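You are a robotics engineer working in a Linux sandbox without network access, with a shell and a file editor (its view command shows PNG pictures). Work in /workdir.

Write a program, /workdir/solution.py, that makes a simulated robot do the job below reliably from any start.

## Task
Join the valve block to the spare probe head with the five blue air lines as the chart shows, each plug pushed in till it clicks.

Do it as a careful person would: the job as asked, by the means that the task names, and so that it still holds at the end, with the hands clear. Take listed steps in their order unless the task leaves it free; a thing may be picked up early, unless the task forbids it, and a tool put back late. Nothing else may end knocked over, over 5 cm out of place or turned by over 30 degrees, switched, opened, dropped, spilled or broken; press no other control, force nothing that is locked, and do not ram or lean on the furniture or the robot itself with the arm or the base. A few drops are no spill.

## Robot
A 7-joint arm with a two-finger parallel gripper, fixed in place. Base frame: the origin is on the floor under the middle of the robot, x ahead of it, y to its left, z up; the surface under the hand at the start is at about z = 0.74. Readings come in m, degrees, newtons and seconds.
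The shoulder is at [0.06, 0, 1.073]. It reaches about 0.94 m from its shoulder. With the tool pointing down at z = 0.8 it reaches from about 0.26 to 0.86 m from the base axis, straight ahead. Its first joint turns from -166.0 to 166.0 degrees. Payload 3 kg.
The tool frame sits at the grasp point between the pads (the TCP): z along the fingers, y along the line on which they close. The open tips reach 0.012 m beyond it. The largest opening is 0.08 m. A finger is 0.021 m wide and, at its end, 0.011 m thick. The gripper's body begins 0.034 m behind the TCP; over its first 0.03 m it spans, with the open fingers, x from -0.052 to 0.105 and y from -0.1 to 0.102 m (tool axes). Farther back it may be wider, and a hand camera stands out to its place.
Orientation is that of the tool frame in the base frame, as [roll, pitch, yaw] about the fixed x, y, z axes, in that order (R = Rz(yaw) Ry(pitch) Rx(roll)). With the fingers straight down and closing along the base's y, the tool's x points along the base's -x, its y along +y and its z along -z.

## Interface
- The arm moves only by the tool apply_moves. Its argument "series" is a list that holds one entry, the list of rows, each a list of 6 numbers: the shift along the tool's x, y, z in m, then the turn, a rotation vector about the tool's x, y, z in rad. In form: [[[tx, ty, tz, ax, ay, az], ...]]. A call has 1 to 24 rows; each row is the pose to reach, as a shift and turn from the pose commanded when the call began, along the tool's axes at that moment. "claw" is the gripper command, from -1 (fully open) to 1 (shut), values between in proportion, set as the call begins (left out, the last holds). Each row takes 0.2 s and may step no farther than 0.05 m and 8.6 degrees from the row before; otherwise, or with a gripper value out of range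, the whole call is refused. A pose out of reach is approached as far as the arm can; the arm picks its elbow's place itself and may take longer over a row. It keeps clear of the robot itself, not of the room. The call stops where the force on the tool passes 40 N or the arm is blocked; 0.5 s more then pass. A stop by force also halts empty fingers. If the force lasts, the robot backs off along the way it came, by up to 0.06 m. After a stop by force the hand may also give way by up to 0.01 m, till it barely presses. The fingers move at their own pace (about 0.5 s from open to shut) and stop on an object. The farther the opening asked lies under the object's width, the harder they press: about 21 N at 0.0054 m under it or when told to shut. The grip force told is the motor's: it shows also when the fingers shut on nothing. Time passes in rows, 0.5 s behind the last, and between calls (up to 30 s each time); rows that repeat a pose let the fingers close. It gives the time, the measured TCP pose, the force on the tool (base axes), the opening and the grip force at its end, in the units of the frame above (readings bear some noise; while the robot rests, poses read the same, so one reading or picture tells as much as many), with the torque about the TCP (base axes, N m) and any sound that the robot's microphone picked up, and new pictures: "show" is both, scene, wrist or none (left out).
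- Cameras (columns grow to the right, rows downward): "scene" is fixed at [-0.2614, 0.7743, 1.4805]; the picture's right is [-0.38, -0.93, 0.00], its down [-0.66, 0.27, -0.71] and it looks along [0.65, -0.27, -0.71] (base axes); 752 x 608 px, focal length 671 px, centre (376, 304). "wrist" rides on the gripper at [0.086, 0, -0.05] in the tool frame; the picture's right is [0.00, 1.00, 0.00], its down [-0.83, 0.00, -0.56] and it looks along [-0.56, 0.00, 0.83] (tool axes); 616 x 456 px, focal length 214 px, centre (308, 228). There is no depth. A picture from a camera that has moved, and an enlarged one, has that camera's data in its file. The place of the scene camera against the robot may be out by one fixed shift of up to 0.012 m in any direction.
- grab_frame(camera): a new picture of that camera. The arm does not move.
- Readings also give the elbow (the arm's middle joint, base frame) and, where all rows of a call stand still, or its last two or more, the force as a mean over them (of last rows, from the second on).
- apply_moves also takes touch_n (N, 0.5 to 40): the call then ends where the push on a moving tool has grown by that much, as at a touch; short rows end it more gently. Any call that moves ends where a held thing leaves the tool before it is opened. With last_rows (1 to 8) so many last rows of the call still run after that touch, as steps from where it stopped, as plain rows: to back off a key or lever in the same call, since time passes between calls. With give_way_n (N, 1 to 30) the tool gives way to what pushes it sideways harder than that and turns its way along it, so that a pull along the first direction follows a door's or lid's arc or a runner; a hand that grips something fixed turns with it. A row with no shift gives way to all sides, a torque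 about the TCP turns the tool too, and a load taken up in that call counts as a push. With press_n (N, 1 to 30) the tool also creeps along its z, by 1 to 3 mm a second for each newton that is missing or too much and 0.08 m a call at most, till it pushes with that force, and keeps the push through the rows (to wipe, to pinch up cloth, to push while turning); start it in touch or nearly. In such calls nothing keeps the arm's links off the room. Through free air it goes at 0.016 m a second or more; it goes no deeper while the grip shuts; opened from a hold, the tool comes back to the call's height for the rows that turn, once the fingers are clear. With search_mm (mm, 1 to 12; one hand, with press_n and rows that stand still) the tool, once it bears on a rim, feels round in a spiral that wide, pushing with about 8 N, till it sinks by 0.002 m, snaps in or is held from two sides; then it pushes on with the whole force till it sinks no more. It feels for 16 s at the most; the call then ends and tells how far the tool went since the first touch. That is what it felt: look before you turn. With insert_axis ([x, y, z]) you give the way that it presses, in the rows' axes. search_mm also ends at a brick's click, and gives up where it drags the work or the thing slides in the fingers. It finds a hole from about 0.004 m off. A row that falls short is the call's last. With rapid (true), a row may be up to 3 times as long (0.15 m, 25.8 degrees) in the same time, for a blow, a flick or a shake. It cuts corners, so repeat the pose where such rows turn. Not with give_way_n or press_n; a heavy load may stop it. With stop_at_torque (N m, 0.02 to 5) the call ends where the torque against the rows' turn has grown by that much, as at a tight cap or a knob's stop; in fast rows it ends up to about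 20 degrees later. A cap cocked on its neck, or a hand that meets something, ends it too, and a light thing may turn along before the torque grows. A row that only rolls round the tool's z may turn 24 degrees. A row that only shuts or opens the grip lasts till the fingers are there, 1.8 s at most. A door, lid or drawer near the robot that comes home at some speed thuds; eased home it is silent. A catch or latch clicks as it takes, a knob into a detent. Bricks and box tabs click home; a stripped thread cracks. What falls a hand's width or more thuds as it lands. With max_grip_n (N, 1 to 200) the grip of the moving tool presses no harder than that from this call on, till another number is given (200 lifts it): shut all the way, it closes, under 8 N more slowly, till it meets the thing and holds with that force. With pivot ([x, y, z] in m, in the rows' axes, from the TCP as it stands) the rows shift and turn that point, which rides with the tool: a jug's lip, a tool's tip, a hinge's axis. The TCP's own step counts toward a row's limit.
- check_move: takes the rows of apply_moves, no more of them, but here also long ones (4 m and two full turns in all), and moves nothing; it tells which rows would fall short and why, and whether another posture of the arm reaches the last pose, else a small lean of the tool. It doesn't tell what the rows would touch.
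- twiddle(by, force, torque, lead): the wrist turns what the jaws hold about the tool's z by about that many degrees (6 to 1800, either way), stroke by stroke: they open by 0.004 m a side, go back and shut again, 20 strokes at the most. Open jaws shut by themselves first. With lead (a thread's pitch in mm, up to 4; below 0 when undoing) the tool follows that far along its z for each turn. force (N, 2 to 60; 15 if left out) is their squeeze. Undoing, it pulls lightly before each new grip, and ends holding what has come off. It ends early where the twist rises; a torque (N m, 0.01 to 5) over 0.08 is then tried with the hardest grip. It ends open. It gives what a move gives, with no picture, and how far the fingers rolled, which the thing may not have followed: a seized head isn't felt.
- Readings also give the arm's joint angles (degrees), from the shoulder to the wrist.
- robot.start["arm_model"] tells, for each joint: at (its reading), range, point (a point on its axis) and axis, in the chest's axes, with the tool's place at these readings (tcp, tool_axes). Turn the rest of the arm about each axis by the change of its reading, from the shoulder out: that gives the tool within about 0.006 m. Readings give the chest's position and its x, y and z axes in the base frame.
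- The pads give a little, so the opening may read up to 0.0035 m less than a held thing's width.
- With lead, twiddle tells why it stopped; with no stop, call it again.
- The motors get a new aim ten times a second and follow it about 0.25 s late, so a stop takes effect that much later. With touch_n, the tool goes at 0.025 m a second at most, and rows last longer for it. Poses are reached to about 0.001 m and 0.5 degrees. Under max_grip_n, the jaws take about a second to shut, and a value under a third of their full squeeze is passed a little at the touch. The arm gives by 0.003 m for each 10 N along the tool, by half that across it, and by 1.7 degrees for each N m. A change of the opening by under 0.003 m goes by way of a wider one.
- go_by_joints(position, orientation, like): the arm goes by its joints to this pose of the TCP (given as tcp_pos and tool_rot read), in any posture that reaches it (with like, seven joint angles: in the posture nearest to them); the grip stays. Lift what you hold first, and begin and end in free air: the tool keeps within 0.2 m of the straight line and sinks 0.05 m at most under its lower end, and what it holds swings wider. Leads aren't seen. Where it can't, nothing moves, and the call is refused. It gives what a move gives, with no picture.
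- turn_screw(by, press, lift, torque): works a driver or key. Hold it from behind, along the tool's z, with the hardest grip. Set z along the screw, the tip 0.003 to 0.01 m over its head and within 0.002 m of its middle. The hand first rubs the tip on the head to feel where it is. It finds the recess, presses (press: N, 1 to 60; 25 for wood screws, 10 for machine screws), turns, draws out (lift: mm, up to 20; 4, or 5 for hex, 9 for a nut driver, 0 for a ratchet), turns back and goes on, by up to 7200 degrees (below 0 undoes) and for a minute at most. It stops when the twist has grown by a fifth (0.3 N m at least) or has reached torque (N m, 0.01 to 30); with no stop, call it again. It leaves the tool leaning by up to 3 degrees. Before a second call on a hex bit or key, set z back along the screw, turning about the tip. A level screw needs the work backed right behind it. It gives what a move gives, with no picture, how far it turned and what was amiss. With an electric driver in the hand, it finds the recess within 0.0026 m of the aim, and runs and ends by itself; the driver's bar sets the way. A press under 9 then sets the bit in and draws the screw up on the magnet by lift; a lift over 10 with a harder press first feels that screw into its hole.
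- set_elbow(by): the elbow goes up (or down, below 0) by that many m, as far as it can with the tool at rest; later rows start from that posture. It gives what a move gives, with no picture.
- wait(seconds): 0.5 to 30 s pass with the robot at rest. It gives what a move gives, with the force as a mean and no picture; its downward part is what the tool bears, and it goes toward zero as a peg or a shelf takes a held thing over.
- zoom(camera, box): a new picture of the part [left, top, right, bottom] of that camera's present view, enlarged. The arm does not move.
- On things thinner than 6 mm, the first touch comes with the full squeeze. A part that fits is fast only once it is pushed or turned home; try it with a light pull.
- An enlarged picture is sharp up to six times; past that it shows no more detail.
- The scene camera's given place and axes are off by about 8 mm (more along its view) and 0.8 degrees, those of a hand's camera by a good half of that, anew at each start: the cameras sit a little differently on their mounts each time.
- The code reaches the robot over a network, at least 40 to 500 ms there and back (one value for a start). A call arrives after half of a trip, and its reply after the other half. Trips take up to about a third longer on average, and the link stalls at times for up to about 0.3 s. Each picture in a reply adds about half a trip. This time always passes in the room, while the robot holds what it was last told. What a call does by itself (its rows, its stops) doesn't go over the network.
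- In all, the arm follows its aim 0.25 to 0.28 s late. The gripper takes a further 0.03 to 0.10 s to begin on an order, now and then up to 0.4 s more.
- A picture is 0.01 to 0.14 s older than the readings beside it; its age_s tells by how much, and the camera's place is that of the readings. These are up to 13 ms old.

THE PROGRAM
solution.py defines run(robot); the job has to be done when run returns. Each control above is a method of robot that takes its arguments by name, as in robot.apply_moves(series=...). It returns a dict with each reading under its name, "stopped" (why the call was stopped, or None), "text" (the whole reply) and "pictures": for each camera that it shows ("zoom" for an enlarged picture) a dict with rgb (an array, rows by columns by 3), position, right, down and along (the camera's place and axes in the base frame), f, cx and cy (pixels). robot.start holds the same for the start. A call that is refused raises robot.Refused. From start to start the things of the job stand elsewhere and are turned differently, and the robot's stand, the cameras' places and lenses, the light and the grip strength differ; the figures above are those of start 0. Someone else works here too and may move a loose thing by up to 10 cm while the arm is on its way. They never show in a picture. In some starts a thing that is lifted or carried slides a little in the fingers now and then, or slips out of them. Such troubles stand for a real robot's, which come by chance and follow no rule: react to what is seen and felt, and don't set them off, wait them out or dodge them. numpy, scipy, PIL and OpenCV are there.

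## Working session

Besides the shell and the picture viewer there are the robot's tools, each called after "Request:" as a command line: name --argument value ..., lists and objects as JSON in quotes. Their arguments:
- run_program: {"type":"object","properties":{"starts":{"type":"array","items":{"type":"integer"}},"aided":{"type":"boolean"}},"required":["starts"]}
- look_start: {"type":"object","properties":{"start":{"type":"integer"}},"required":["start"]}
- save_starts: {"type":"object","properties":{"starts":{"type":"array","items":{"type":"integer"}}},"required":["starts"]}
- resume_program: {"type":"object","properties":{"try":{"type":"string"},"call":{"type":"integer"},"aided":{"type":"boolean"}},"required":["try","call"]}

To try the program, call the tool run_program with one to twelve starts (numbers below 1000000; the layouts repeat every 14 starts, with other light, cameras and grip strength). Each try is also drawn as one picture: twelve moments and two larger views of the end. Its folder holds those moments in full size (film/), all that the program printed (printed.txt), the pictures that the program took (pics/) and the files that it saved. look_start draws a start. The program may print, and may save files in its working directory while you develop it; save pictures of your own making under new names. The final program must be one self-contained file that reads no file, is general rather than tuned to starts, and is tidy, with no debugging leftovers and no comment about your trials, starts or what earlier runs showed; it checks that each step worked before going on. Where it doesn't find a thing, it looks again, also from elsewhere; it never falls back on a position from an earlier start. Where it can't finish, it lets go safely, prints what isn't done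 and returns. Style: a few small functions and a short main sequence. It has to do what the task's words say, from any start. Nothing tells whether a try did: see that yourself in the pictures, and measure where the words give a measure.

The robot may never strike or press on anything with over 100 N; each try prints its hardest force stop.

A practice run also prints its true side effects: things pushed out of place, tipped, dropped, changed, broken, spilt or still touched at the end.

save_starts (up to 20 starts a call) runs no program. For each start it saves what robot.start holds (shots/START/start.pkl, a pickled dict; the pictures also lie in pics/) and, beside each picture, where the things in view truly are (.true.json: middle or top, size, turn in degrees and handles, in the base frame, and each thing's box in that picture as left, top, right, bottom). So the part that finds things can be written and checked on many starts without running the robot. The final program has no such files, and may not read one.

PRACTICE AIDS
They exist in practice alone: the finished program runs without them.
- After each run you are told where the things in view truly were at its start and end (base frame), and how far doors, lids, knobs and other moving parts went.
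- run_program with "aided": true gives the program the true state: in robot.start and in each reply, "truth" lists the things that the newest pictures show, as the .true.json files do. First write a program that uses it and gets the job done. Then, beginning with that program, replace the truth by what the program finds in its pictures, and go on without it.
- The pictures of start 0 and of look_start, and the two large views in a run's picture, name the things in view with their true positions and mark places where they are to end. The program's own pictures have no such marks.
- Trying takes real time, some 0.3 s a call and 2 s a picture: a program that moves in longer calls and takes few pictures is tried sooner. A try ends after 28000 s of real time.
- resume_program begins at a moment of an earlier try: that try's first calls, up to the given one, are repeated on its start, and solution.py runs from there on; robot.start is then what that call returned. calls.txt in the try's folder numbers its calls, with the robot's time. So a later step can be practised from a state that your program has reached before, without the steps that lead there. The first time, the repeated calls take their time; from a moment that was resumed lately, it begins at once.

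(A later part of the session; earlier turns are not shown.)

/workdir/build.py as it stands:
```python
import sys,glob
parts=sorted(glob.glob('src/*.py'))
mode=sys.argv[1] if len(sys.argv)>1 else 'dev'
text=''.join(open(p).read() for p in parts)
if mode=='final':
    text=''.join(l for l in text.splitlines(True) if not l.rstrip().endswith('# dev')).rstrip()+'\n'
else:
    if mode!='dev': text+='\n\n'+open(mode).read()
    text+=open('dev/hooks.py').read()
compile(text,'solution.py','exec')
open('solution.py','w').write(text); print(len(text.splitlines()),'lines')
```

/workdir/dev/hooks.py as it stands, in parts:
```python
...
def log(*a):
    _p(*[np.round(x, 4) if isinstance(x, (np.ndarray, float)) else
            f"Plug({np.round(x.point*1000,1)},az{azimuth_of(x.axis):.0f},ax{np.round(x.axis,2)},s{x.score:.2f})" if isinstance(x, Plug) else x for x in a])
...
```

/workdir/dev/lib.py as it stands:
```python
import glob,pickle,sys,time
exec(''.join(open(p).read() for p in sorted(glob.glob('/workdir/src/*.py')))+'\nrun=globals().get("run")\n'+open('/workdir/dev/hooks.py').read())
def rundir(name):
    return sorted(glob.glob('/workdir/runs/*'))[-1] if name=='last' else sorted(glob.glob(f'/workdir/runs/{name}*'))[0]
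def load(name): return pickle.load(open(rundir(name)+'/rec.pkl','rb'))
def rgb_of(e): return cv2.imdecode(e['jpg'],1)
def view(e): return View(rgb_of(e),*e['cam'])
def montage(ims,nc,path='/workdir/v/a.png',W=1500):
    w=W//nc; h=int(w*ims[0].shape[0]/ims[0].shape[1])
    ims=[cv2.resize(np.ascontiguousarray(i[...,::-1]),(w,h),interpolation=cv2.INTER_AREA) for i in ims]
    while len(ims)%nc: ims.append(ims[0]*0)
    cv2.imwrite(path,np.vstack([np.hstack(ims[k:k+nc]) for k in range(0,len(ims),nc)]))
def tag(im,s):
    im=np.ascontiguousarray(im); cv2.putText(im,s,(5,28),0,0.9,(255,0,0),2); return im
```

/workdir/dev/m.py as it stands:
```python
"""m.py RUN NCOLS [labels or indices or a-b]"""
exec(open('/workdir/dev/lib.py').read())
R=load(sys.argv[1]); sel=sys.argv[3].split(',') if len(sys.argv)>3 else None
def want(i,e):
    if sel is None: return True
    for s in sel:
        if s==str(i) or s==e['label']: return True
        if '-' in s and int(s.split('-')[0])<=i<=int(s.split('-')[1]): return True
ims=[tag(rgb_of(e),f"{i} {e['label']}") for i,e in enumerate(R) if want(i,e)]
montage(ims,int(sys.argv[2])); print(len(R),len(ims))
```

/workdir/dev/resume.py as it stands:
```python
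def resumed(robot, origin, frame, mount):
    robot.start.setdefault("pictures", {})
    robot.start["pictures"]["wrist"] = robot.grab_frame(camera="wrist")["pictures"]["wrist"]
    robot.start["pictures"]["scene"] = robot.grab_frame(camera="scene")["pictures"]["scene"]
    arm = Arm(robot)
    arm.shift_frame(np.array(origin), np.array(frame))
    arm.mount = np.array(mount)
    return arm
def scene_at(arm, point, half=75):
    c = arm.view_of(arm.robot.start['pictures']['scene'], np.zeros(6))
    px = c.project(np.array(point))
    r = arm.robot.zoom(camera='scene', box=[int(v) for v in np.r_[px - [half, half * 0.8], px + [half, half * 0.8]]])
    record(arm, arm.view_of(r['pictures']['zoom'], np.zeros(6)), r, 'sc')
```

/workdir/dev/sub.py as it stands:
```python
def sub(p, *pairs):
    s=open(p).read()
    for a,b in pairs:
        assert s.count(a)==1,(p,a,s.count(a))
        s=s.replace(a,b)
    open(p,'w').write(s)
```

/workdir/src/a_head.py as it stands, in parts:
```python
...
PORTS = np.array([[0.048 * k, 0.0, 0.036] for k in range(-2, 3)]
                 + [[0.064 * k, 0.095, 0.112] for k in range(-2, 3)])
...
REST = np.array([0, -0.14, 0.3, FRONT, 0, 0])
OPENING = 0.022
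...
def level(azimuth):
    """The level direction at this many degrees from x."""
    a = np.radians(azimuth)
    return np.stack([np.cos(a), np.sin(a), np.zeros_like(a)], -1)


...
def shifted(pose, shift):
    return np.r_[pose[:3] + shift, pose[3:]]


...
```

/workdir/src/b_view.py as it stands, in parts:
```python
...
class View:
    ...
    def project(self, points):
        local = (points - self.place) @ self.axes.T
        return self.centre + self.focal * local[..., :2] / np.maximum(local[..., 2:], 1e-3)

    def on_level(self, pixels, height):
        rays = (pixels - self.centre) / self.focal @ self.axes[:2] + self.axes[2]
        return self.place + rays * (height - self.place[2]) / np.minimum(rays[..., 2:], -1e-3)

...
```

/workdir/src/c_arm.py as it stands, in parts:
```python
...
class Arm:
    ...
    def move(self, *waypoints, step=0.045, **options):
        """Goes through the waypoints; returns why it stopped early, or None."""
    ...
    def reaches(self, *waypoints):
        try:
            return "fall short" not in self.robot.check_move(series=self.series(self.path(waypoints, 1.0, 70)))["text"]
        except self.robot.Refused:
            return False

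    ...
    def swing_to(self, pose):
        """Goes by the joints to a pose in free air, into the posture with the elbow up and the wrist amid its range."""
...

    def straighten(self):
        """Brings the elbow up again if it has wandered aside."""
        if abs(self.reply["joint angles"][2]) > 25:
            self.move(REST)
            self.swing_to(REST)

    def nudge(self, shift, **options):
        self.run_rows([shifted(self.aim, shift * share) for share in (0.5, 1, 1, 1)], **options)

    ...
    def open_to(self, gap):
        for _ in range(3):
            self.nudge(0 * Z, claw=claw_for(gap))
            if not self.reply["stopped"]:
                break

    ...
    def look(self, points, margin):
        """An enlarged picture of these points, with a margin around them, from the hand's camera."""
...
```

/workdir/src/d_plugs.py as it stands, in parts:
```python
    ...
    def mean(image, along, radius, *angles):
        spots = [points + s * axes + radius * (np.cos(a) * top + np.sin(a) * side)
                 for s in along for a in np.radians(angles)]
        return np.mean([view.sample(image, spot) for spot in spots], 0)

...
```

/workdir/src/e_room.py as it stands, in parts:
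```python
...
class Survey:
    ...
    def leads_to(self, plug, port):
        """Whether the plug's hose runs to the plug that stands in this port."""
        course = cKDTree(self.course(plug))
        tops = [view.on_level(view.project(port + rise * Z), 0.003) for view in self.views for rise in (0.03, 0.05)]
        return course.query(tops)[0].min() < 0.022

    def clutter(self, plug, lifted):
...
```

```bash
cd /workdir && python - <<'EOF'
exec(open('dev/sub.py').read())
sub('src/e_room.py',
('''        """Whether the plug's hose runs to the plug that stands in this port."""
        course = cKDTree(self.course(plug))
        tops = [view.on_level(view.project(port + rise * Z), 0.003) for view in self.views for rise in (0.03, 0.05)]
        return course.query(tops)[0].min() < 0.022
''','''        """Whether the plug's hose rises over the valve block near this port."""
        top = self.views[0].on_level(self.views[0].project(port + 0.04 * Z), 0.003)
        return any(point[1] > 0.02 and np.linalg.norm(point - top) < 0.095 for point in self.course(plug))
'''))
sub('src/c_arm.py',
('''    def straighten(self):
        """Brings the elbow up again if it has wandered aside."""
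        if abs(self.reply["joint angles"][2]) > 25:
            self.move(REST)
            self.swing_to(REST)
''','''    def hover(self, pose, **options):
        """Goes to a pose high over the mat, by way of the rest posture if the arm has got twisted."""
        joints = self.reply["joint angles"]
        if abs(joints[2]) > 25 or abs(joints[4]) > 75 or not self.reaches(pose):
            self.move(REST)
            self.swing_to(REST)
        self.move(pose, **options)
'''))
EOF
grep -n "stopped\|touch" runs/015_start20/log.txt | head -5 | cut -c1-260; grep -h -o "Stopped[^.]*\.\|stopped[^.]*\." runs/015_start*/log.txt | sed 's/[0-9.]\+/N/g' | sort | uniq -c | sort -rn | head; grep -n "held\|SETBACK" runs/015_start14/log.txt | cut -c1-220
```

```text
123:  [178 pick_up] [ 215.8 -171.4   15.7] [-1 41  0] miss 1.3 0.1 F [-0.4 -0.6  1.3] gap 22.0 q [56, 28, 19, 139, -55, 56, -11] el 1.32 stopped in row 14: touch
172:  [245 pick_up] [  43.5 -188.9   15.7] [-131   47    0] miss 1.1 0.1 F [-0.1  0.5  0.5] gap 22.3 q [46, 36, 26, 131, 41, 45, 31] el 1.28 stopped in row 14: touch
267:  [381 pick_up] [ -10.  -185.    15.7] [-129   47    0] miss 0.9 0.1 F [-0.  -0.6  0.9] gap 22.3 q [44, 42, 34, 125, 32, 42, 40] el 1.26 stopped in row 14: touch
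43:held (along 2.2 up -10.3 y 0.0 pitch 0.1 s 1.00) slide 0.8337 0.27804586 seen (along 2.9 up -11.0 y -0.2 pitch 6.3 s 0.86)
86:held (along 2.1 up -10.3 y -0.0 pitch -0.2 s 1.00) slide 2.0015 0.11478108 seen (along 4.2 up -8.2 y -0.2 pitch 0.9 s 0.63)
136:held (along 3.1 up -9.6 y 0.0 pitch -0.1 s 1.00) slide 0.6357 0.2827588 seen (along 3.2 up -11.1 y -0.5 pitch 7.0 s 0.79)
181:held (along 2.8 up -10.9 y -0.0 pitch 0.0 s 1.00) slide 11.6341 0.27314764 seen (along 15.3 up -7.0 y 1.3 pitch 24.4 s 0.28)
182:SETBACK the plug has slid in the fingers
316:held (along 2.0 up -10.7 y -0.0 pitch 0.1 s 1.00) slide 9.6844 0.12429789 seen (along 13.8 up -12.2 y 1.4 pitch 19.5 s 0.33)
317:SETBACK the plug has slid in the fingers
398:held (along 1.4 up -10.7 y -0.0 pitch 0.2 s 1.00) slide 0.7926 0.34901145 seen (along 2.3 up -10.7 y 0.1 pitch 4.3 s 0.80)
443:held (along 2.3 up -11.1 y -0.0 pitch 0.1 s 1.00) slide 0.4275 0.09296629 seen (along 3.0 up -10.2 y -0.3 pitch 12.4 s 0.74)
485:held (along 0.4 up -8.9 y -0.0 pitch -8.6 s 1.00) slide 2.3479 0.338545 seen (along 2.2 up -11.6 y -0.3 pitch 2.2 s 0.83)
529:held (along 2.1 up -11.7 y -0.0 pitch 0.1 s 1.00) slide 1.0672 0.07515223 seen (along 3.2 up -10.4 y -0.2 pitch 2.4 s 0.63)
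603:held (along 2.9 up -9.6 y -0.0 pitch -0.2 s 1.00) slide 1.0508 0.32007825 seen (along 3.8 up -9.6 y -0.7 pitch 3.7 s 0.74)
644:held (along 1.9 up -10.2 y 0.0 pitch -0.1 s 1.00) slide 0.5333 0.0830142 seen (along 1.8 up -10.8 y -0.2 pitch 0.4 s 0.72)
735:held (along 2.3 up -10.1 y -0.0 pitch -0.1 s 1.00) slide 0.2532 0.3435554 seen (along 2.3 up -11.0 y -0.0 pitch 7.1 s 0.85)
772:held (along 2.4 up -9.2 y -0.0 pitch -0.0 s 1.00) slide 1.4141 0.075674936 seen (along 2.7 up -9.8 y -0.7 pitch -4.2 s 0.71)
```

```bash
cd /workdir && grep -n "^push\|^trial\|^held\|^lay\|^choose\|SETBACK" runs/015_start25/log.txt | sed -n '18,100p' | cut -c1-170 | awk '{printf "%s | ", $0; if ($0 !~ /trial/) print ""}' | cut -c1-200 | head -70
```

```text
232:held (along 2.5 up -10.2 y -0.0 pitch -0.1 s 1.00) slide 0.9866 0.19596657 seen (along 3.1 up -9.2 y 0.1 pitch -0.9 s 0.67) | 
233:trial 0.0 0.0 | 242:push -0.2 -0.3 -9.5 8.9 True | 
258:choose Plug([ 135.  -122.     6.3],az20,ax[0.94 0.34 0.  ],s0.99) direct 11.6606 | 
270:lay Plug([  45.  -180.5    6.3],az-109,ax[-0.33 -0.95  0.  ],s1.00) 0.018 | 
276:held (along 1.8 up -10.2 y 0.0 pitch 0.1 s 1.00) slide 1.5476 0.4470587 seen (along 2.8 up -12.0 y -0.2 pitch 5.5 s 0.87) | 
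277:trial 0.0 0.0 | 286:push 0.2 -0.4 -10.2 9.2 True | 
305:choose Plug([  48.  -180.     6.3],az-110,ax[-0.34 -0.94  0.  ],s0.77) direct 8.5 | 
319:held (along 2.4 up -10.4 y -0.0 pitch -0.1 s 1.00) slide 0.5067 0.16508867 seen (along 2.3 up -9.3 y -0.1 pitch -2.5 s 0.77) | 
320:trial 0.0 0.0 | 330:push 0.1 -0.2 -10.5 11.0 True | 
346:choose Plug([  -5.  -232.     6.3],az-20,ax[ 0.94 -0.34  0.  ],s1.00) direct 11.915 | 
358:lay Plug([ -27.9 -190.9    6.3],az-117,ax[-0.45 -0.89  0.  ],s1.00) 0.018 | 
364:held (along 1.5 up -10.0 y -0.0 pitch 0.1 s 1.00) slide 3.0601 0.51017755 seen (along 4.0 up -11.6 y 0.1 pitch 4.1 s 0.79) | 
365:trial 0.0 0.0 | 374:push 0.6 -0.6 -10.2 9.0 True | 
391:choose Plug([ -19.  -174.     6.3],az-100,ax[-0.17 -0.98  0.  ],s0.88) direct 8.5 | 
405:held (along 1.8 up -10.0 y -0.0 pitch -0.1 s 1.00) slide 0.0626 0.16050492 seen (along 1.4 up -7.3 y 0.2 pitch -4.2 s 0.60) | 
406:trial 0.0 0.0 | 418:push 0.4 -0.9 -11.9 21.0 False | 
420:trial -2.8 0.0 | 432:push 0.3 -0.5 -12.2 18.8 False | 
434:trial 2.8 0.0 | 445:push -1.3 0.4 -8.0 21.1 False | 
447:trial -5.5 -0.7 | 459:push 1.4 0.3 -12.5 20.3 False | 
461:trial 5.5 0.7 | 473:push -1.3 -0.2 -10.0 20.7 False | 
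475:trial -1.5 2.0 | 487:push -1.1 0.1 -11.7 19.7 False | 
489:trial 1.5 -2.0 | 501:push -1.2 -0.2 -13.9 16.5 False | 
503:trial -8.2 0.7 | 515:push 0.6 -0.5 -12.6 17.3 False | 
517:trial 8.2 -0.7 | 529:push 0.4 0.3 -15.2 14.5 False | 
532:SETBACK the plug did not click | 
552:choose Plug([  60.  -164.     6.3],az-60,ax[ 0.5  -0.87  0.  ],s0.85) direct 8.5 | 
566:held (along -0.2 up -9.9 y -0.0 pitch 0.0 s 1.00) slide -0.4928 0.12464518 seen (along -0.6 up -6.5 y -0.1 pitch -6.2 s 0.66) | 
567:trial 0.0 0.0 | 578:push -0.9 -0.5 -9.3 20.1 False | 
580:trial -2.8 0.0 | 591:push 0.5 -0.4 -9.7 20.0 False | 
593:trial 2.8 0.0 | 600:push 1.0 0.2 -2.1 9.0 False | 
602:trial -5.5 -0.7 | 614:push -0.1 0.6 -9.7 23.1 False | 
616:trial 5.5 0.7 | 626:push -0.7 0.5 -5.7 21.4 False | 
628:trial -1.5 2.0 | 640:push -2.7 0.2 -9.3 21.7 False | 
642:trial 1.5 -2.0 | 654:push -1.8 0.1 -12.1 19.6 False | 
656:trial -8.2 0.7 | 668:push 0.9 0.2 -10.7 22.4 False | 
670:trial 8.2 -0.7 | 682:push -1.0 -0.5 -12.5 16.5 False | 
685:SETBACK the plug did not click | 
705:choose Plug([ -13.  -169.     6.3],az-90,ax[-0. -1.  0.],s0.98) direct 8.5 | 
719:held (along 1.9 up -8.0 y -0.0 pitch 0.4 s 1.00) slide 0.6075 0.20036426 seen (along 1.6 up -8.9 y -0.3 pitch 1.9 s 0.76) | 
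720:trial 0.0 0.0 | 732:push -0.2 -0.2 -12.1 19.0 False | 
734:trial -2.8 0.0 | 746:push 0.1 -0.3 -11.9 20.7 False | 
748:trial 2.8 0.0 | 759:push -1.2 -0.3 -8.3 21.0 False | 
761:trial -5.5 -0.7 | 773:push 0.3 0.3 -12.2 19.5 False | 
775:trial 5.5 0.7 | 787:push -1.8 0.0 -12.1 18.6 False | 
789:trial -1.5 2.0 | 801:push -1.3 -0.5 -12.7 17.4 False | 
803:trial 1.5 -2.0 | 815:push -1.5 0.1 -14.4 16.1 False | 
817:trial -8.2 0.7 | 829:push 0.2 0.3 -13.3 17.9 False | 
831:trial 8.2 -0.7 | 843:push 0.5 0.1 -15.5 13.4 False | 
846:SETBACK the plug did not click | 
866:choose Plug([ -55.  -174.     6.3],az-100,ax[-0.17 -0.98  0.  ],s0.79) direct 8.5 | 
880:held (along 2.4 up -10.0 y 0.0 pitch -0.1 s 1.00) slide -0.14 0.17712073 seen (along 1.8 up -8.3 y -0.4 pitch -1.2 s 0.63) | 
881:trial 0.0 0.0 | 
```

```bash
cd /workdir && f=runs/015_start25/log.txt; for r in 314,330 400,445 719,732 880,900; do sed -n ${r}p $f | sed -E 's/ q \[.*el [0-9.]+//' | cut -c1-150; echo; done; grep -n "" runs/015_start25/calls.txt | sed -n '1,3p' | cut -c1-200
```

```text
  [487 pick_up] [  47.4 -177.8   16.7] [-108   44    0] miss 0.7 0.0 F [-0.1  0.5  2.2] gap 10.6
  [489 take] [  47.6 -178.7   45.6] [-108   44    0] miss 0.9 0.0 F [ 0.4 -0.1 -1.4] gap 10.6
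  [494 plug_probe] [-143.9   37.4  203.4] [-105  -45    0] miss 0.8 0.2 F [ 1.  -0.3  0.4] gap 10.7
  [496 insert] [-130.7   85.2  155.5] [-105  -45    0] miss 0.3 0.2 F [ 0.5 -0.5 -0.8] gap 10.7
  <pic 62 in_hand>
held (along 2.4 up -10.4 y -0.0 pitch -0.1 s 1.00) slide 0.5067 0.16508867 seen (along 2.3 up -9.3 y -0.1 pitch -2.5 s 0.77)
trial 0.0 0.0
  [498 creep] [-131.    84.2  149.6] [-105  -45    0] miss 0.5 0.2 F [ 0.2 -0.  -0.1] gap 10.7
  [500 creep] [-130.5   85.3  147.2] [-105  -45    0] miss 0.6 0.1 F [ 0.2 -0.1  0. ] gap 10.7
  [501 creep] [-130.7   84.9  145.1] [-105  -45    0] miss 0.5 0.1 F [ 0.2 -0.1  0. ] gap 10.7
  [503 push_home] [-130.7   84.9  142.6] [-105  -45    0] miss 0.2 0.1 F [-0.7  0.6  0.4] gap 10.7
  [504 push_home] [-130.8   84.9  140.7] [-105  -45    0] miss 1.2 0.3 F [-0.1  2.   3.1] gap 10.7
  [506 push_home] [-130.9   84.9  139.3] [-105  -45    0] miss 2.8 0.3 F [ 0.6 -0.1  5.9] gap 10.7
  [508 push_home] [-131.    84.7  138.6] [-105  -45    0] miss 5.1 0.4 F [ 1.3 -1.1  8.2] gap 10.7
  [509 push_home] [-130.8   84.7  137.5] [-105  -45    0] miss 7.0 0.4 F [ 1.9 -1.6 11.9] gap 10.7
  [511 push_home] [-130.9   84.8  133.5] [-105  -45    0] miss 6.0 0.4 F [ 1.6 -1.5 11. ] gap 10.7 heard: snap
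push 0.1 -0.2 -10.5 11.0 True

  [617 pick_up] [ -18.9 -170.2   16. ] [-102   45    0] miss 0.6 0.1 F [-0.1 -0.1  0.4] gap 12.1
  [618 take] [ -19.  -170.8   44.8] [-102   45    0] miss 1.0 0.1 F [-1.1 -0.6 -0.1] gap 12.1
  [623 plug_probe] [ 48.   36.4 202.9] [-105  -45    0] miss 0.7 0.2 F [ 0.4 -0.  -0.3] gap 12.1
  [625 insert] [ 62.   84.4 155.1] [-105  -45    0] miss 1.1 0.2 F [-0.2 -0.4 -0.6] gap 12.1
  <pic 77 in_hand>
held (along 1.8 up -10.0 y -0.0 pitch -0.1 s 1.00) slide 0.0626 0.16050492 seen (along 1.4 up -7.3 y 0.2 pitch -4.2 s 0.60)
trial 0.0 0.0
  [627 creep] [ 61.4  85.8 149.2] [-105  -45    0] miss 0.8 0.2 F [ 0.3  0.2 -0. ] gap 12.1
  [628 creep] [ 61.2  85.6 147. ] [-105  -45    0] miss 1.1 0.2 F [-0.1  0.1 -0.3] gap 12.1
  [630 creep] [ 61.2  85.6 143.9] [-105  -45    0] miss 1.1 0.2 F [-0.1  0.2 -0.2] gap 12.1
  [632 push_home] [ 61.1  85.6 141.3] [-105  -45    0] miss 1.3 0.2 F [0.5 2.5 1.9] gap 12.1
  [633 push_home] [ 61.   85.5 139.9] [-105  -45    0] miss 2.9 0.3 F [1.2 2.7 4. ] gap 12.1
  [635 push_home] [ 61.2  85.8 138.5] [-105  -45    0] miss 4.5 0.4 F [1.4 1.4 6.7] gap 12.1
  [636 push_home] [ 61.2  85.4 136.9] [-105  -45    0] miss 5.8 0.5 F [ 1.8  0.8 10.5] gap 12.1
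  [638 push_home] [ 60.7  85.3 135.1] [-105  -45    0] miss 7.0 0.5 F [ 1.4 -0.2 13.8] gap 12.1
  [639 push_home] [ 60.2  85.  134.2] [-105  -45    0] miss 9.2 0.6 F [ 1.8 -2.8 17.4] gap 12.1
  [641 push_home] [ 60.4  85.2 131.1] [-105  -45    0] miss 9.1 0.6 F [ 2.2 -2.4 18. ] gap 12.2
  [642 push_home] [ 60.4  85.  131. ] [-105  -46    0] miss 11.9 0.8 F [ 3.1 -0.9 21. ] gap 12.2
push 0.4 -0.9 -11.9 21.0 False
  [645 insert] [ 60.8  85.5 150.9] [-105  -45    0] miss 0.4 0.2 F [-0.8  0.1 -0.1] gap 12.1
trial -2.8 0.0
  [647 creep] [ 62.3  87.2 149.7] [-105  -45    0] miss 0.9 0.1 F [-0.  -0.2 -0.2] gap 12.1
  [648 creep] [ 61.1  87.9 146.2] [-105  -45    0] miss 1.2 0.1 F [-0.1 -0.1 -0.1] gap 12.1
  [650 creep] [ 62.6  88.3 143.6] [-105  -45    0] miss 0.4 0.1 F [-0.3  0.1  0. ] gap 12.1
  [651 push_home] [ 62.5  87.7 141.1] [-105  -45    0] miss 1.0 0.1 F [-0.2 -0.3 -0.2] gap 12.1
  [653 push_home] [ 62.1  87.9 138.3] [-105  -45    0] miss 1.2 0.1 F [-0.2 -0.1  1.2] gap 12.1
  [654 push_home] [ 62.1  87.8 138. ] [-105  -45    0] miss 3.5 0.2 F [ 0.8 -0.8  5.5] gap 12.1
  [656 push_home] [ 62.   87.7 137.8] [-105  -45    0] miss 6.3 0.4 F [ 1.1 -2.2 11.2] gap 12.1
  [658 push_home] [ 61.8  87.9 137.3] [-105  -45    0] miss 8.7 0.5 F [ 1.4 -4.5 16.3] gap 12.1
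  [659 push_home] [ 61.6  87.  133.3] [-105  -45    0] miss 7.9 0.3 F [ 0.8 -2.5 17.8] gap 12.3
  [661 push_home] [ 61.6  87.5 131. ] [-105  -45    0] miss 8.5 0.5 F [ 1.5 -2.5 15.5] gap 12.1
  [662 push_home] [ 61.6  87.8 130.7] [-105  -45    0] miss 11.2 0.5 F [ 1.5 -5.5 18.8] gap 12.1
push 0.3 -0.5 -12.2 18.8 False
  [665 insert] [ 62.4  87.6 150.8] [-105  -45    0] miss 0.8 0.0 F [-0.2  0.2  0. ] gap 12.1
trial 2.8 0.0
  [666 creep] [ 60.4  82.6 149.4] [-105  -45    0] miss 0.9 0.0 F [-0.  -0.2 -0.1] gap 12.1
  [668 creep] [ 60.7  82.9 146.7] [-105  -45    0] miss 0.9 0.0 F [-0.3  0.1 -0.1] gap 12.1
  [670 creep] [ 60.7  83.  143.9] [-105  -45    0] miss 0.9 0.0 F [-0.2  0.1 -0.5] gap 12.1
  [671 push_home] [ 61.1  82.8 140.2] [-105  -45    0] miss 0.3 0.0 F [-0.  -0.  -0.4] gap 12.1
  [673 push_home] [ 61.4  82.4 137.2] [-105  -45    0] miss 0.4 0.1 F [ 0.  -0.2  0. ] gap 12.1
  [674 push_home] [ 61.4  82.4 137.1] [-105  -45    0] miss 2.7 0.1 F [ 0.3 -0.4  4.2] gap 12.1
  [676 push_home] [ 61.4  82.4 137. ] [-105  -45    0] miss 5.6 0.3 F [ 1.2 -1.7  9.6] gap 12.1
  [677 push_home] [ 61.4  82.5 136.8] [-105  -45    0] miss 8.4 0.4 F [ 1.9 -2.2 15.1] gap 12.1
  [679 push_home] [ 61.4  83.3 136.4] [-106  -46   -1] miss 11.1 0.6 F [ 2.3 -1.7 18.2] gap 12.1
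  [680 push_home] [ 61.4  83.6 134.9] [-106  -46   -1] miss 12.6 0.8 F [ 2.8 -0.1 21.1] gap 12.1
push -1.3 0.4 -8.0 21.1 False

held (along 1.9 up -8.0 y -0.0 pitch 0.4 s 1.00) slide 0.6075 0.20036426 seen (along 1.6 up -8.9 y -0.3 pitch 1.9 s 0.76)
trial 0.0 0.0
  [1060 creep] [ 62.6  87.4 149.6] [-105  -45    0] miss 0.9 0.1 F [ 0.2 -0.2 -0.4] gap 12.0
  [1062 creep] [ 62.4  87.4 147.1] [-105  -45    0] miss 0.9 0.1 F [-0.  -0.1 -0. ] gap 12.0
  [1063 creep] [ 62.2  86.6 144.1] [-105  -45    0] miss 0.9 0.1 F [ 0.2  0.2 -0.2] gap 12.0
  [1065 push_home] [ 62.1  86.5 140.9] [-105  -45    0] miss 0.8 0.0 F [0.  0.4 0.2] gap 12.0
  [1066 push_home] [ 61.8  86.9 139.3] [-105  -46    0] miss 1.5 0.1 F [ 0.5 -0.5  3.9] gap 12.0
  [1068 push_home] [ 61.7  87.2 138.3] [-105  -45    0] miss 3.5 0.1 F [ 0.9 -2.6  5.6] gap 12.0
  [1069 push_home] [ 61.8  87.2 137.5] [-105  -46    0] miss 5.7 0.2 F [ 1.3 -1.8  8.7] gap 12.0
  [1071 push_home] [ 61.8  87.6 136.5] [-105  -46    0] miss 7.7 0.4 F [ 0.2 -1.4 12.2] gap 12.0
  [1072 push_home] [ 61.4  87.4 135. ] [-105  -46    0] miss 9.2 0.5 F [ 0.3 -2.1 16. ] gap 12.0
  [1074 push_home] [ 61.8  87.9 132.9] [-105  -46    0] miss 10.2 0.5 F [ 0.6 -3.2 17.1] gap 12.0
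  [1076 push_home] [ 61.8  87.5 131.4] [-105  -46    0] miss 11.6 0.6 F [ 1.2 -2.8 19. ] gap 12.0
push -0.2 -0.2 -12.1 19.0 False

held (along 2.4 up -10.0 y 0.0 pitch -0.1 s 1.00) slide -0.14 0.17712073 seen (along 1.8 up -8.3 y -0.4 pitch -1.2 s 0.63)
trial 0.0 0.0
  [1284 creep] [ 61.7  85.9 149.6] [-105  -45    0] miss 0.8 0.1 F [-0.1 -0.  -0.6] gap 11.9
  [1285 creep] [ 61.4  86.  145.9] [-105  -45    0] miss 1.6 0.2 F [-0.  -0.1 -0.2] gap 11.9
  [1287 creep] [ 61.2  84.9 145.1] [-105  -45    0] miss 0.9 0.2 F [-0.   0.2 -0.2] gap 11.9
  [1288 push_home] [ 61.2  85.2 141.9] [-105  -45    0] miss 1.1 0.2 F [0.3 0.3 0.3] gap 11.9
  [1290 push_home] [ 61.   85.8 140.5] [-105  -45    0] miss 2.1 0.2 F [-0.   0.5  2.4] gap 11.9
  [1291 push_home] [ 61.2  86.  138.4] [-105  -45    0] miss 2.6 0.1 F [ 0.6 -0.5  6.4] gap 11.9
  [1293 push_home] [ 60.9  85.9 137.3] [-105  -45    0] miss 4.3 0.2 F [ 1.  -0.9  9.4] gap 11.9
  [1294 push_home] [ 60.7  85.8 134.6] [-105  -45    0] miss 4.6 0.2 F [ 0.7 -1.4  9.8] gap 11.9
  [1296 push_home] [ 61.3  85.8 132.9] [-105  -45    0] miss 5.8 0.4 F [-0.1 -0.7 10.6] gap 11.9 heard: snap
push -0.5 -0.2 -10.4 10.6 True
  [1298 insert] [ 61.2  86.  133. ] [-105  -45    0] miss 2.4 0.1 F [ 0.7 -0.1  4.8] gap 11.9
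  [1300 insert] [ 61.2  85.9 133.2] [-105  -45    0] miss 2.5 0.1 F [0.3 0.  0.8] gap 21.9
  [1302 insert] [ 51.5  51.8 151.8] [-105  -45    0] miss 1.1 0.2 F [ 0.1 -0.   0.2] gap 22.0
  [1305 insert] [ 44.8  23.3 252.5] [-105  -15    0] miss 0.9 0.2 F [ 0.4 -0.5 -0.1] gap 22.0
  [1307 check_ports] [ -1.    2.8 274.5] [-90  -1   0] miss 2.0 0.3 F [0.  0.1 0. ] gap 22.0
  <pic 105 check_ports>
ports BCDE1345
  [1309 survey] [ -1.5 -69.1 214. ] [-90  16   0] miss 1.7 0.1 F [-0.4 -1.1  0.1] gap 79.6
  <pic 106 halves>

1:1 1.1 s apply_moves
2:2 5.5 s go_by_joints
3:3 7.2 s apply_moves
```

```bash
cd /workdir && cat > /tmp/t32.py <<'EOF'
import glob,re,numpy as np
rows=[]
for d in sorted(glob.glob('runs/01[345]_start*')):
    L=open(d+'/log.txt').read().splitlines()
    for i,l in enumerate(L):
        m=re.match(r'held \(along (\S+) up (\S+) y \S+ pitch (\S+) s \S+ slide (\S+) \S+ seen \(along (\S+) up (\S+) y (\S+) pitch (\S+)',l)
        if not m: continue
        j=next((k for k in range(i,min(i+20,len(L))) if L[k].startswith('push')),None)
        if j is None: continue
        gap=float(re.search(r'gap (\S+)',L[i-2])[1]); z=float(re.search(r'\] \[\s*(\S+)\s+(\S+)\s+([\d.]+)',L[i-2])[3]); x=float(re.search(r'\] \[\s*(\S+)',L[i-2])[1])
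        p=L[j].split()
        F=[float(re.search(r'F \[\s*(\S+)\s+(\S+)\s+([-\d.]+)',L[k])[3]) for k in range(i,j) if 'push_home' in L[k]]
        rows.append((z>120,gap,p[5]=='True',max(F),float(p[3]),*map(float,m.groups()),x,d[5:]))
for probe in (False,True):
    print('probe' if probe else 'valve')
    for lo,hi in ((8,10.5),(10.5,11),(11,11.5),(11.5,11.9),(11.9,12.3),(12.3,14)):
        r=[x for x in rows if x[0]==probe and lo<=x[1]<hi]
        if r: print(lo,hi,len(r),'ok',sum(x[2] for x in r),'deepfail',sum(not x[2] and x[4]<-3 for x in r),'Fmax ok',np.round(np.percentile([x[3] for x in r if x[2]] or [0],[10,50,90,100]),1),'along',np.round(np.mean([x[5] for x in r]),1),'up',np.round(np.mean([x[6] for x in r]),1))
for x in rows:
    if not x[2] or x[3]>15: print(x)
EOF
python /tmp/t32.py
```

```text
Traceback (most recent call last):
  File "/tmp/t32.py", line 4, in <module>
    L=open(d+'/log.txt').read().splitlines()
      ~~~~^^^^^^^^^^^^^^
FileNotFoundError: [Errno 2] No such file or directory: 'runs/014_start5/log.txt'
```

```bash
cd /workdir && sed -i "s#runs/01\[345\]_start#runs/01[35]_start#" /tmp/t32.py && python /tmp/t32.py
```

```text
valve
8 10.5 19 ok 16 deepfail 0 Fmax ok [10.1 11.  12.4 14.5] along 1.7 up -10.3
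10.5 11 54 ok 49 deepfail 0 Fmax ok [ 9.2 10.7 12.9 18.7] along 1.9 up -10.5
11 11.5 1 ok 1 deepfail 0 Fmax ok [11.6 11.6 11.6 11.6] along 2.9 up -9.6
11.5 11.9 3 ok 1 deepfail 0 Fmax ok [10.3 10.3 10.3 10.3] along 0.9 up -9.6
probe
8 10.5 18 ok 17 deepfail 0 Fmax ok [ 9.6 10.5 11.6 12.9] along 1.8 up -10.3
10.5 11 42 ok 37 deepfail 2 Fmax ok [ 9.6 10.6 12.2 22.8] along 2.0 up -10.4
11 11.5 2 ok 1 deepfail 1 Fmax ok [10.8 10.8 10.8 10.8] along 1.9 up -10.2
11.5 11.9 7 ok 4 deepfail 0 Fmax ok [10.2 10.9 12.4 12.9] along 1.1 up -10.0
11.9 12.3 5 ok 1 deepfail 3 Fmax ok [10.6 10.6 10.6 10.6] along 1.5 up -9.7
(True, 11.7, False, 8.3, -1.0, 2.2, -10.1, 0.3, -0.7358, 1.7, -9.6, 0.3, 12.0, 124.7, '013_start1')
(False, 10.8, True, 18.7, -10.6, 2.2, -8.8, -0.2, 1.1988, 2.5, -9.9, 0.4, -3.8, -4.3, '013_start1')
(False, 10.5, False, 13.9, -0.9, 2.2, -11.1, -0.2, 2.4392, 4.3, -10.4, 0.2, -0.5, -53.0, '013_start1')
(True, 11.6, False, 9.1, -0.9, 0.6, -9.7, -0.1, 0.2974, 1.0, -8.8, 0.6, 11.2, -3.1, '013_start12')
(True, 10.6, False, 13.1, -1.1, 0.2, -11.4, -0.1, 3.5194, 5.5, -3.7, 0.9, 11.9, -130.5, '013_start12')
(True, 11.9, False, 12.7, -0.8, 1.6, -10.6, 0.0, -0.4847, 1.8, -8.6, 0.1, 14.5, -3.3, '013_start13')
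(False, 11.7, False, 12.0, -0.6, 0.8, -10.3, -0.0, 2.4763, 3.1, -9.2, 0.3, 5.3, -4.7, '013_start13')
(True, 10.2, False, 9.5, -0.6, 0.6, -11.2, 0.0, 4.0956, 4.7, -11.0, 0.7, 2.3, -66.1, '013_start13')
(False, 10.7, False, 14.9, -0.9, 2.0, -10.7, -0.2, 1.3716, 3.5, -8.6, -0.3, 1.0, 42.0, '013_start3')
(True, 10.7, True, 17.0, -9.2, 1.6, -9.9, 0.1, 1.4806, 3.4, -11.2, -0.7, 4.7, 61.8, '013_start3')
(False, 10.3, False, 8.5, -1.9, 2.1, -10.2, -0.0, 1.1628, 3.1, -8.2, -0.3, -3.2, -100.9, '013_start3')
(True, 10.8, False, 24.4, -8.3, 1.0, -9.4, 0.1, 1.9511, 5.2, -2.7, -0.1, 13.6, 60.6, '013_start4')
(True, 10.8, False, 24.3, -9.3, 1.7, -10.3, 0.0, 0.8964, 2.5, -9.7, 0.3, 7.8, -67.2, '013_start4')
(False, 11.8, False, 12.9, -0.3, 0.8, -9.8, 0.1, 0.8507, 2.5, -6.5, -0.1, 13.6, 43.1, '013_start7')
(True, 10.8, False, 8.1, -0.7, 2.1, -10.3, -0.2, 2.0015, 4.2, -8.2, -0.2, 0.9, -3.8, '015_start14')
(True, 10.7, False, 8.6, -0.8, 2.1, -11.7, 0.1, 1.0672, 3.2, -10.4, -0.2, 2.4, -132.5, '015_start14')
(True, 11.2, False, 25.0, -8.2, 1.9, -10.2, -0.1, 0.5333, 1.8, -10.8, -0.2, 0.4, 59.2, '015_start14')
(False, 10.4, False, 14.3, -1.9, 3.2, -10.8, -0.1, 0.881, 3.8, -11.9, 0.2, 8.5, 94.6, '015_start16')
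(True, 11.8, False, 13.6, -1.0, 1.4, -9.5, 0.2, 0.3318, 1.9, -7.5, 0.3, 12.4, 1.1, '015_start19')
(False, 10.5, True, 15.3, -10.5, 3.6, -9.0, -0.1, 2.4978, 5.3, -10.0, 0.4, 0.2, 47.4, '015_start19')
(False, 10.7, False, 10.6, -1.3, 2.3, -11.1, -0.0, 0.5044, 3.0, -10.8, 0.2, 7.9, -5.5, '015_start20')
(False, 10.8, False, 14.1, -1.4, 2.1, -11.3, -0.0, 1.9298, 4.5, -10.9, -0.3, 11.3, -101.9, '015_start20')
(False, 10.6, False, 11.0, -1.0, 2.0, -11.1, -0.2, 2.82, 4.6, -11.5, -0.1, 8.9, 44.3, '015_start22')
(True, 10.5, True, 22.8, -8.5, 1.6, -10.8, -0.2, 2.9505, 3.9, -10.9, 0.6, 2.3, -67.9, '015_start22')
(False, 10.4, False, 9.9, -0.9, 2.4, -10.5, -0.1, 0.507, 3.0, -10.7, 0.2, 11.1, 44.5, '015_start23')
(True, 12.1, False, 21.0, -11.9, 1.8, -10.0, -0.1, 0.0626, 1.4, -7.3, 0.2, -4.2, 62.0, '015_start25')
(True, 11.9, False, 20.1, -9.3, -0.2, -9.9, 0.0, -0.4928, -0.6, -6.5, -0.1, -6.2, 62.2, '015_start25')
(True, 12.0, False, 19.0, -12.1, 1.9, -8.0, 0.4, 0.6075, 1.6, -8.9, -0.3, 1.9, 60.8, '015_start25')
```

```bash
cd /workdir && awk '$2>615 && $2<646' runs/015_start25/calls.txt | tr '\n' ';'; cat dev/e6.py | head -40; cat > /tmp/t33.py <<'EOF'
exec(open('/tmp/t32.py').read().split('for probe in')[0])
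for lo,hi in ((-3,1),(1,1.5),(1.5,2),(2,2.5),(2.5,3),(3,3.5),(3.5,4),(4,5),(5,9)):
    r=[x for x in rows if lo<=x[5]+x[8]<hi]
    if r: print(lo,hi,len(r),'ok',sum(x[2] for x in r),'biggap',sum(x[1]>11.3 for x in r))
for lo,hi in ((-13,-11),(-11,-10.5),(-10.5,-10),(-10,-9.5),(-9.5,-7)):
    r=[x for x in rows if lo<=x[6]<hi]
    if r: print('up',lo,hi,len(r),'ok',sum(x[2] for x in r),'biggap',sum(x[1]>11.3 for x in r))
EOF
python /tmp/t33.py
```

```text
335 616.7 s apply_moves;336 618.2 s apply_moves;337 618.5 s check_move;338 622.6 s apply_moves;339 624.8 s apply_moves;340 625.0 s zoom;341 627.0 s apply_moves;342 628.5 s apply_moves;343 630.1 s apply_moves;344 631.6 s apply_moves;345 633.2 s apply_moves;346 634.8 s apply_moves;347 636.3 s apply_moves;348 637.9 s apply_moves;349 639.4 s apply_moves;350 641.0 s apply_moves;351 642.5 s apply_moves;352 645.1 s apply_moves;def resumed(robot, origin, frame, mount):
    robot.start.setdefault("pictures", {})
    robot.start["pictures"]["wrist"] = robot.grab_frame(camera="wrist")["pictures"]["wrist"]
    robot.start["pictures"]["scene"] = robot.grab_frame(camera="scene")["pictures"]["scene"]
    arm = Arm(robot)
    arm.shift_frame(np.array(origin), np.array(frame))
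    arm.mount = np.array(mount)
    return arm
def scene_at(arm, point, half=75):
    c = arm.view_of(arm.robot.start['pictures']['scene'], np.zeros(6))
    px = c.project(np.array(point))
    r = arm.robot.zoom(camera='scene', box=[int(v) for v in np.r_[px - [half, half * 0.8], px + [half, half * 0.8]]])
    record(arm, arm.view_of(r['pictures']['zoom'], np.zeros(6)), r, 'sc')
def run(robot):
    arm = resumed(robot, [0.19333435, 0.61268584, 0.73960838], [[0.7070204, 0.70719316, 0], [-0.70719316, 0.7070204, 0], [0, 0, 1.]], [-0.0008651, 0.00155398, -0.00041962, -0.00119266, 0.004155, 0.00269108])
    grasp = pose_at([-0.1665, 0.0115, 0.0158], 28, 35, 0)
    arm.move(shifted(arm.aim, 0.03 * Z), step=0.015, claw=claw_for(0.02))
    arm.go(shifted(grasp, 0.09 * Z), step=0.015)
    arm.move(shifted(grasp, 0.021 * Z), step=0.004, touch_n=4)
    arm.creep(shifted(grasp, 0.017 * Z))
    arm.move(shifted(arm.aim, (grasp - arm.pose)[:3] - 0.001 * Z), step=0.0015, touch_n=4)
    arm.open_to(0)
    arm.nudge(0.004 * Z)
    arm.look(np.array([-0.14, 0.03, 0]), 0.06)
    stages = [[-0.166, 0.025, 0.022, 25, 35, 10], [-0.162, 0.038, 0.027, 22, 38, 20], [-0.158, 0.047, 0.032, 20, 42, 24]]
    for s in stages:
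        log(hand_room(np.array(s), FIXTURE))
        arm.move(np.array(s), step=0.003, touch_n=15)
    for k in range(16):
        arm.nudge(0.002 * level(170))
        if np.linalg.norm(arm.force) > 30 or arm.gap < 0.001: break
        if k % 5 == 0: arm.look(np.array([-0.12, 0.03, 0]), 0.06)
    arm.look(np.array([-0.12, 0.03, 0]), 0.06)
-3 1 4 ok 2 biggap 4
1 1.5 3 ok 1 biggap 2
1.5 2 8 ok 5 biggap 4
2 2.5 13 ok 12 biggap 2
2.5 3 36 ok 31 biggap 1
3 3.5 40 ok 36 biggap 2
3.5 4 15 ok 14 biggap 0
4 5 29 ok 23 biggap 0
5 9 3 ok 3 biggap 0
up -13 -11 27 ok 20 biggap 1
up -11 -10.5 31 ok 28 biggap 1
up -10.5 -10 40 ok 33 biggap 3
up -10 -9.5 34 ok 30 biggap 6
up -9.5 -7 19 ok 16 biggap 4
```

```bash
cd /workdir && cat > /tmp/frame.py <<'EOF'
import pickle,sys,numpy as np
R=pickle.load(open(f'/workdir/runs/{sys.argv[1]}/rec.pkl','rb'))
print('FRAME =',tuple(np.round(x,7).tolist() for x in R[-1]['frame']))
EOF
(cat dev/resume.py; python /tmp/frame.py 015_start25; cat <<'EOF'
def run(robot):
    arm = resumed(robot, *FRAME)
    arm.aim = shifted(arm.pose, -0.0092 * Z)
    P = PORTS[8] + 0.01 * Z
    scene_at(arm, P + 0.03 * Z, 60); arm.look(P, 0.03); arm.look(P, 0.09)
    arm.nudge(0.007 * Z)
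    arm.open_to(OPENING)
    arm.look(P, 0.03)
    arm.move(shifted(arm.aim, 0.035 * level(-105) + 0.018 * Z), step=0.005)
    scene_at(arm, P + 0.03 * Z, 60); arm.look(P, 0.03)
EOF
) > dev/e7.py && python build.py dev/e7.py
```

```text
1164 lines
```

Request:
resume_program --try "015_start25" --call 349

```text
start 25: the program ran to its end; ended at 641 s after 11 calls; force stops 0; side effects: none; picture: runs/024_start25/film.png
truly, at the start (base frame, m): blue air line middle [0.113, 0.498, 0.743]; air line plug middle [-0.012, 0.611, 0.746], turned 135.0 degrees; air line plug middle [0.234, 0.381, 0.746], turned 129.0 degrees; blue air line middle [0.151, 0.591, 0.743]; air line plug middle [0.065, 0.737, 0.747], turned 123.0 degrees; air line plug middle [0.232, 0.443, 0.747], turned 120.0 degrees; blue air line middle [0.238, 0.711, 0.81]; air line plug middle [0.349, 0.81, 0.831], turned 127.0 degrees; air line plug middle [0.178, 0.575, 0.749], turned -17.0 degrees; blue air line middle [0.177, 0.578, 0.744]; air line plug middle [0.036, 0.67, 0.746], turned 15.0 degrees; air line plug middle [0.312, 0.479, 0.746], turned 92.0 degrees; blue air line middle [0.26, 0.595, 0.743]; air line plug middle [0.143, 0.716, 0.746], turned 131.0 degrees; air line plug middle [0.373, 0.469, 0.746], turned 125.0 degrees; spring retainer middle [-0.038, 0.689, 0.757], turned -45.0 degrees
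truly, at the end (base frame, m): blue air line middle [0.411, 0.627, 0.849]; air line plug middle [0.368, 0.581, 0.788], turned 22.0 degrees; air line plug middle [0.352, 0.71, 0.859], turned 84.0 degrees; blue air line middle [0.414, 0.655, 0.872]; air line plug middle [0.333, 0.614, 0.785], turned 9.0 degrees; air line plug middle [0.458, 0.625, 0.862], turned 128.0 degrees; blue air line middle [0.249, 0.631, 0.778]; air line plug middle [0.266, 0.682, 0.785], turned -85.0 degrees; air line plug middle [0.157, 0.551, 0.748], turned -64.0 degrees; blue air line middle [0.319, 0.748, 0.874]; air line plug middle [0.299, 0.648, 0.785], turned -105.0 degrees; blue air line middle [0.261, 0.595, 0.743]; air line plug middle [0.373, 0.469, 0.746], turned 133.0 degrees; air line chart middle [0.482, 0.839, 0.953], turned -45.0 degrees; connecting rod middle [0.519, 0.439, 0.75], turned -45.0 degrees; rod cap middle [0.411, 0.331, 0.754], turned -45.0 degrees
real time 884
```

```bash
cd /workdir && cat runs/024_start25/log.txt | cut -c1-200; python dev/m.py 024 3
```

```text
  <pic 0 sc>
  <pic 1 run>
  <pic 2 run>
  [635 run] [ 60.9  84.8 144.9] [-105  -45    0] miss 8.5 0.0 F [ 0.1 -0.1 -0.1] gap 0.0 q [102, 51, -44, 104, -9, 2, 60] el 1.23
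  [637 run] [ 60.8  84.9 146. ] [-105  -45    0] miss 8.8 0.0 F [ 0.  -0.   0.2] gap 21.9 q [102, 51, -44, 104, -9, 2, 60] el 1.23
  <pic 3 run>
  [640 run] [ 52.   50.7 163.7] [-105  -45    0] miss 7.6 0.0 F [ 0.7 -1.   0.6] gap 21.9 q [110, 47, -49, 112, -9, 2, 61] el 1.25
  <pic 4 sc>
  <pic 5 run>
6 6
```

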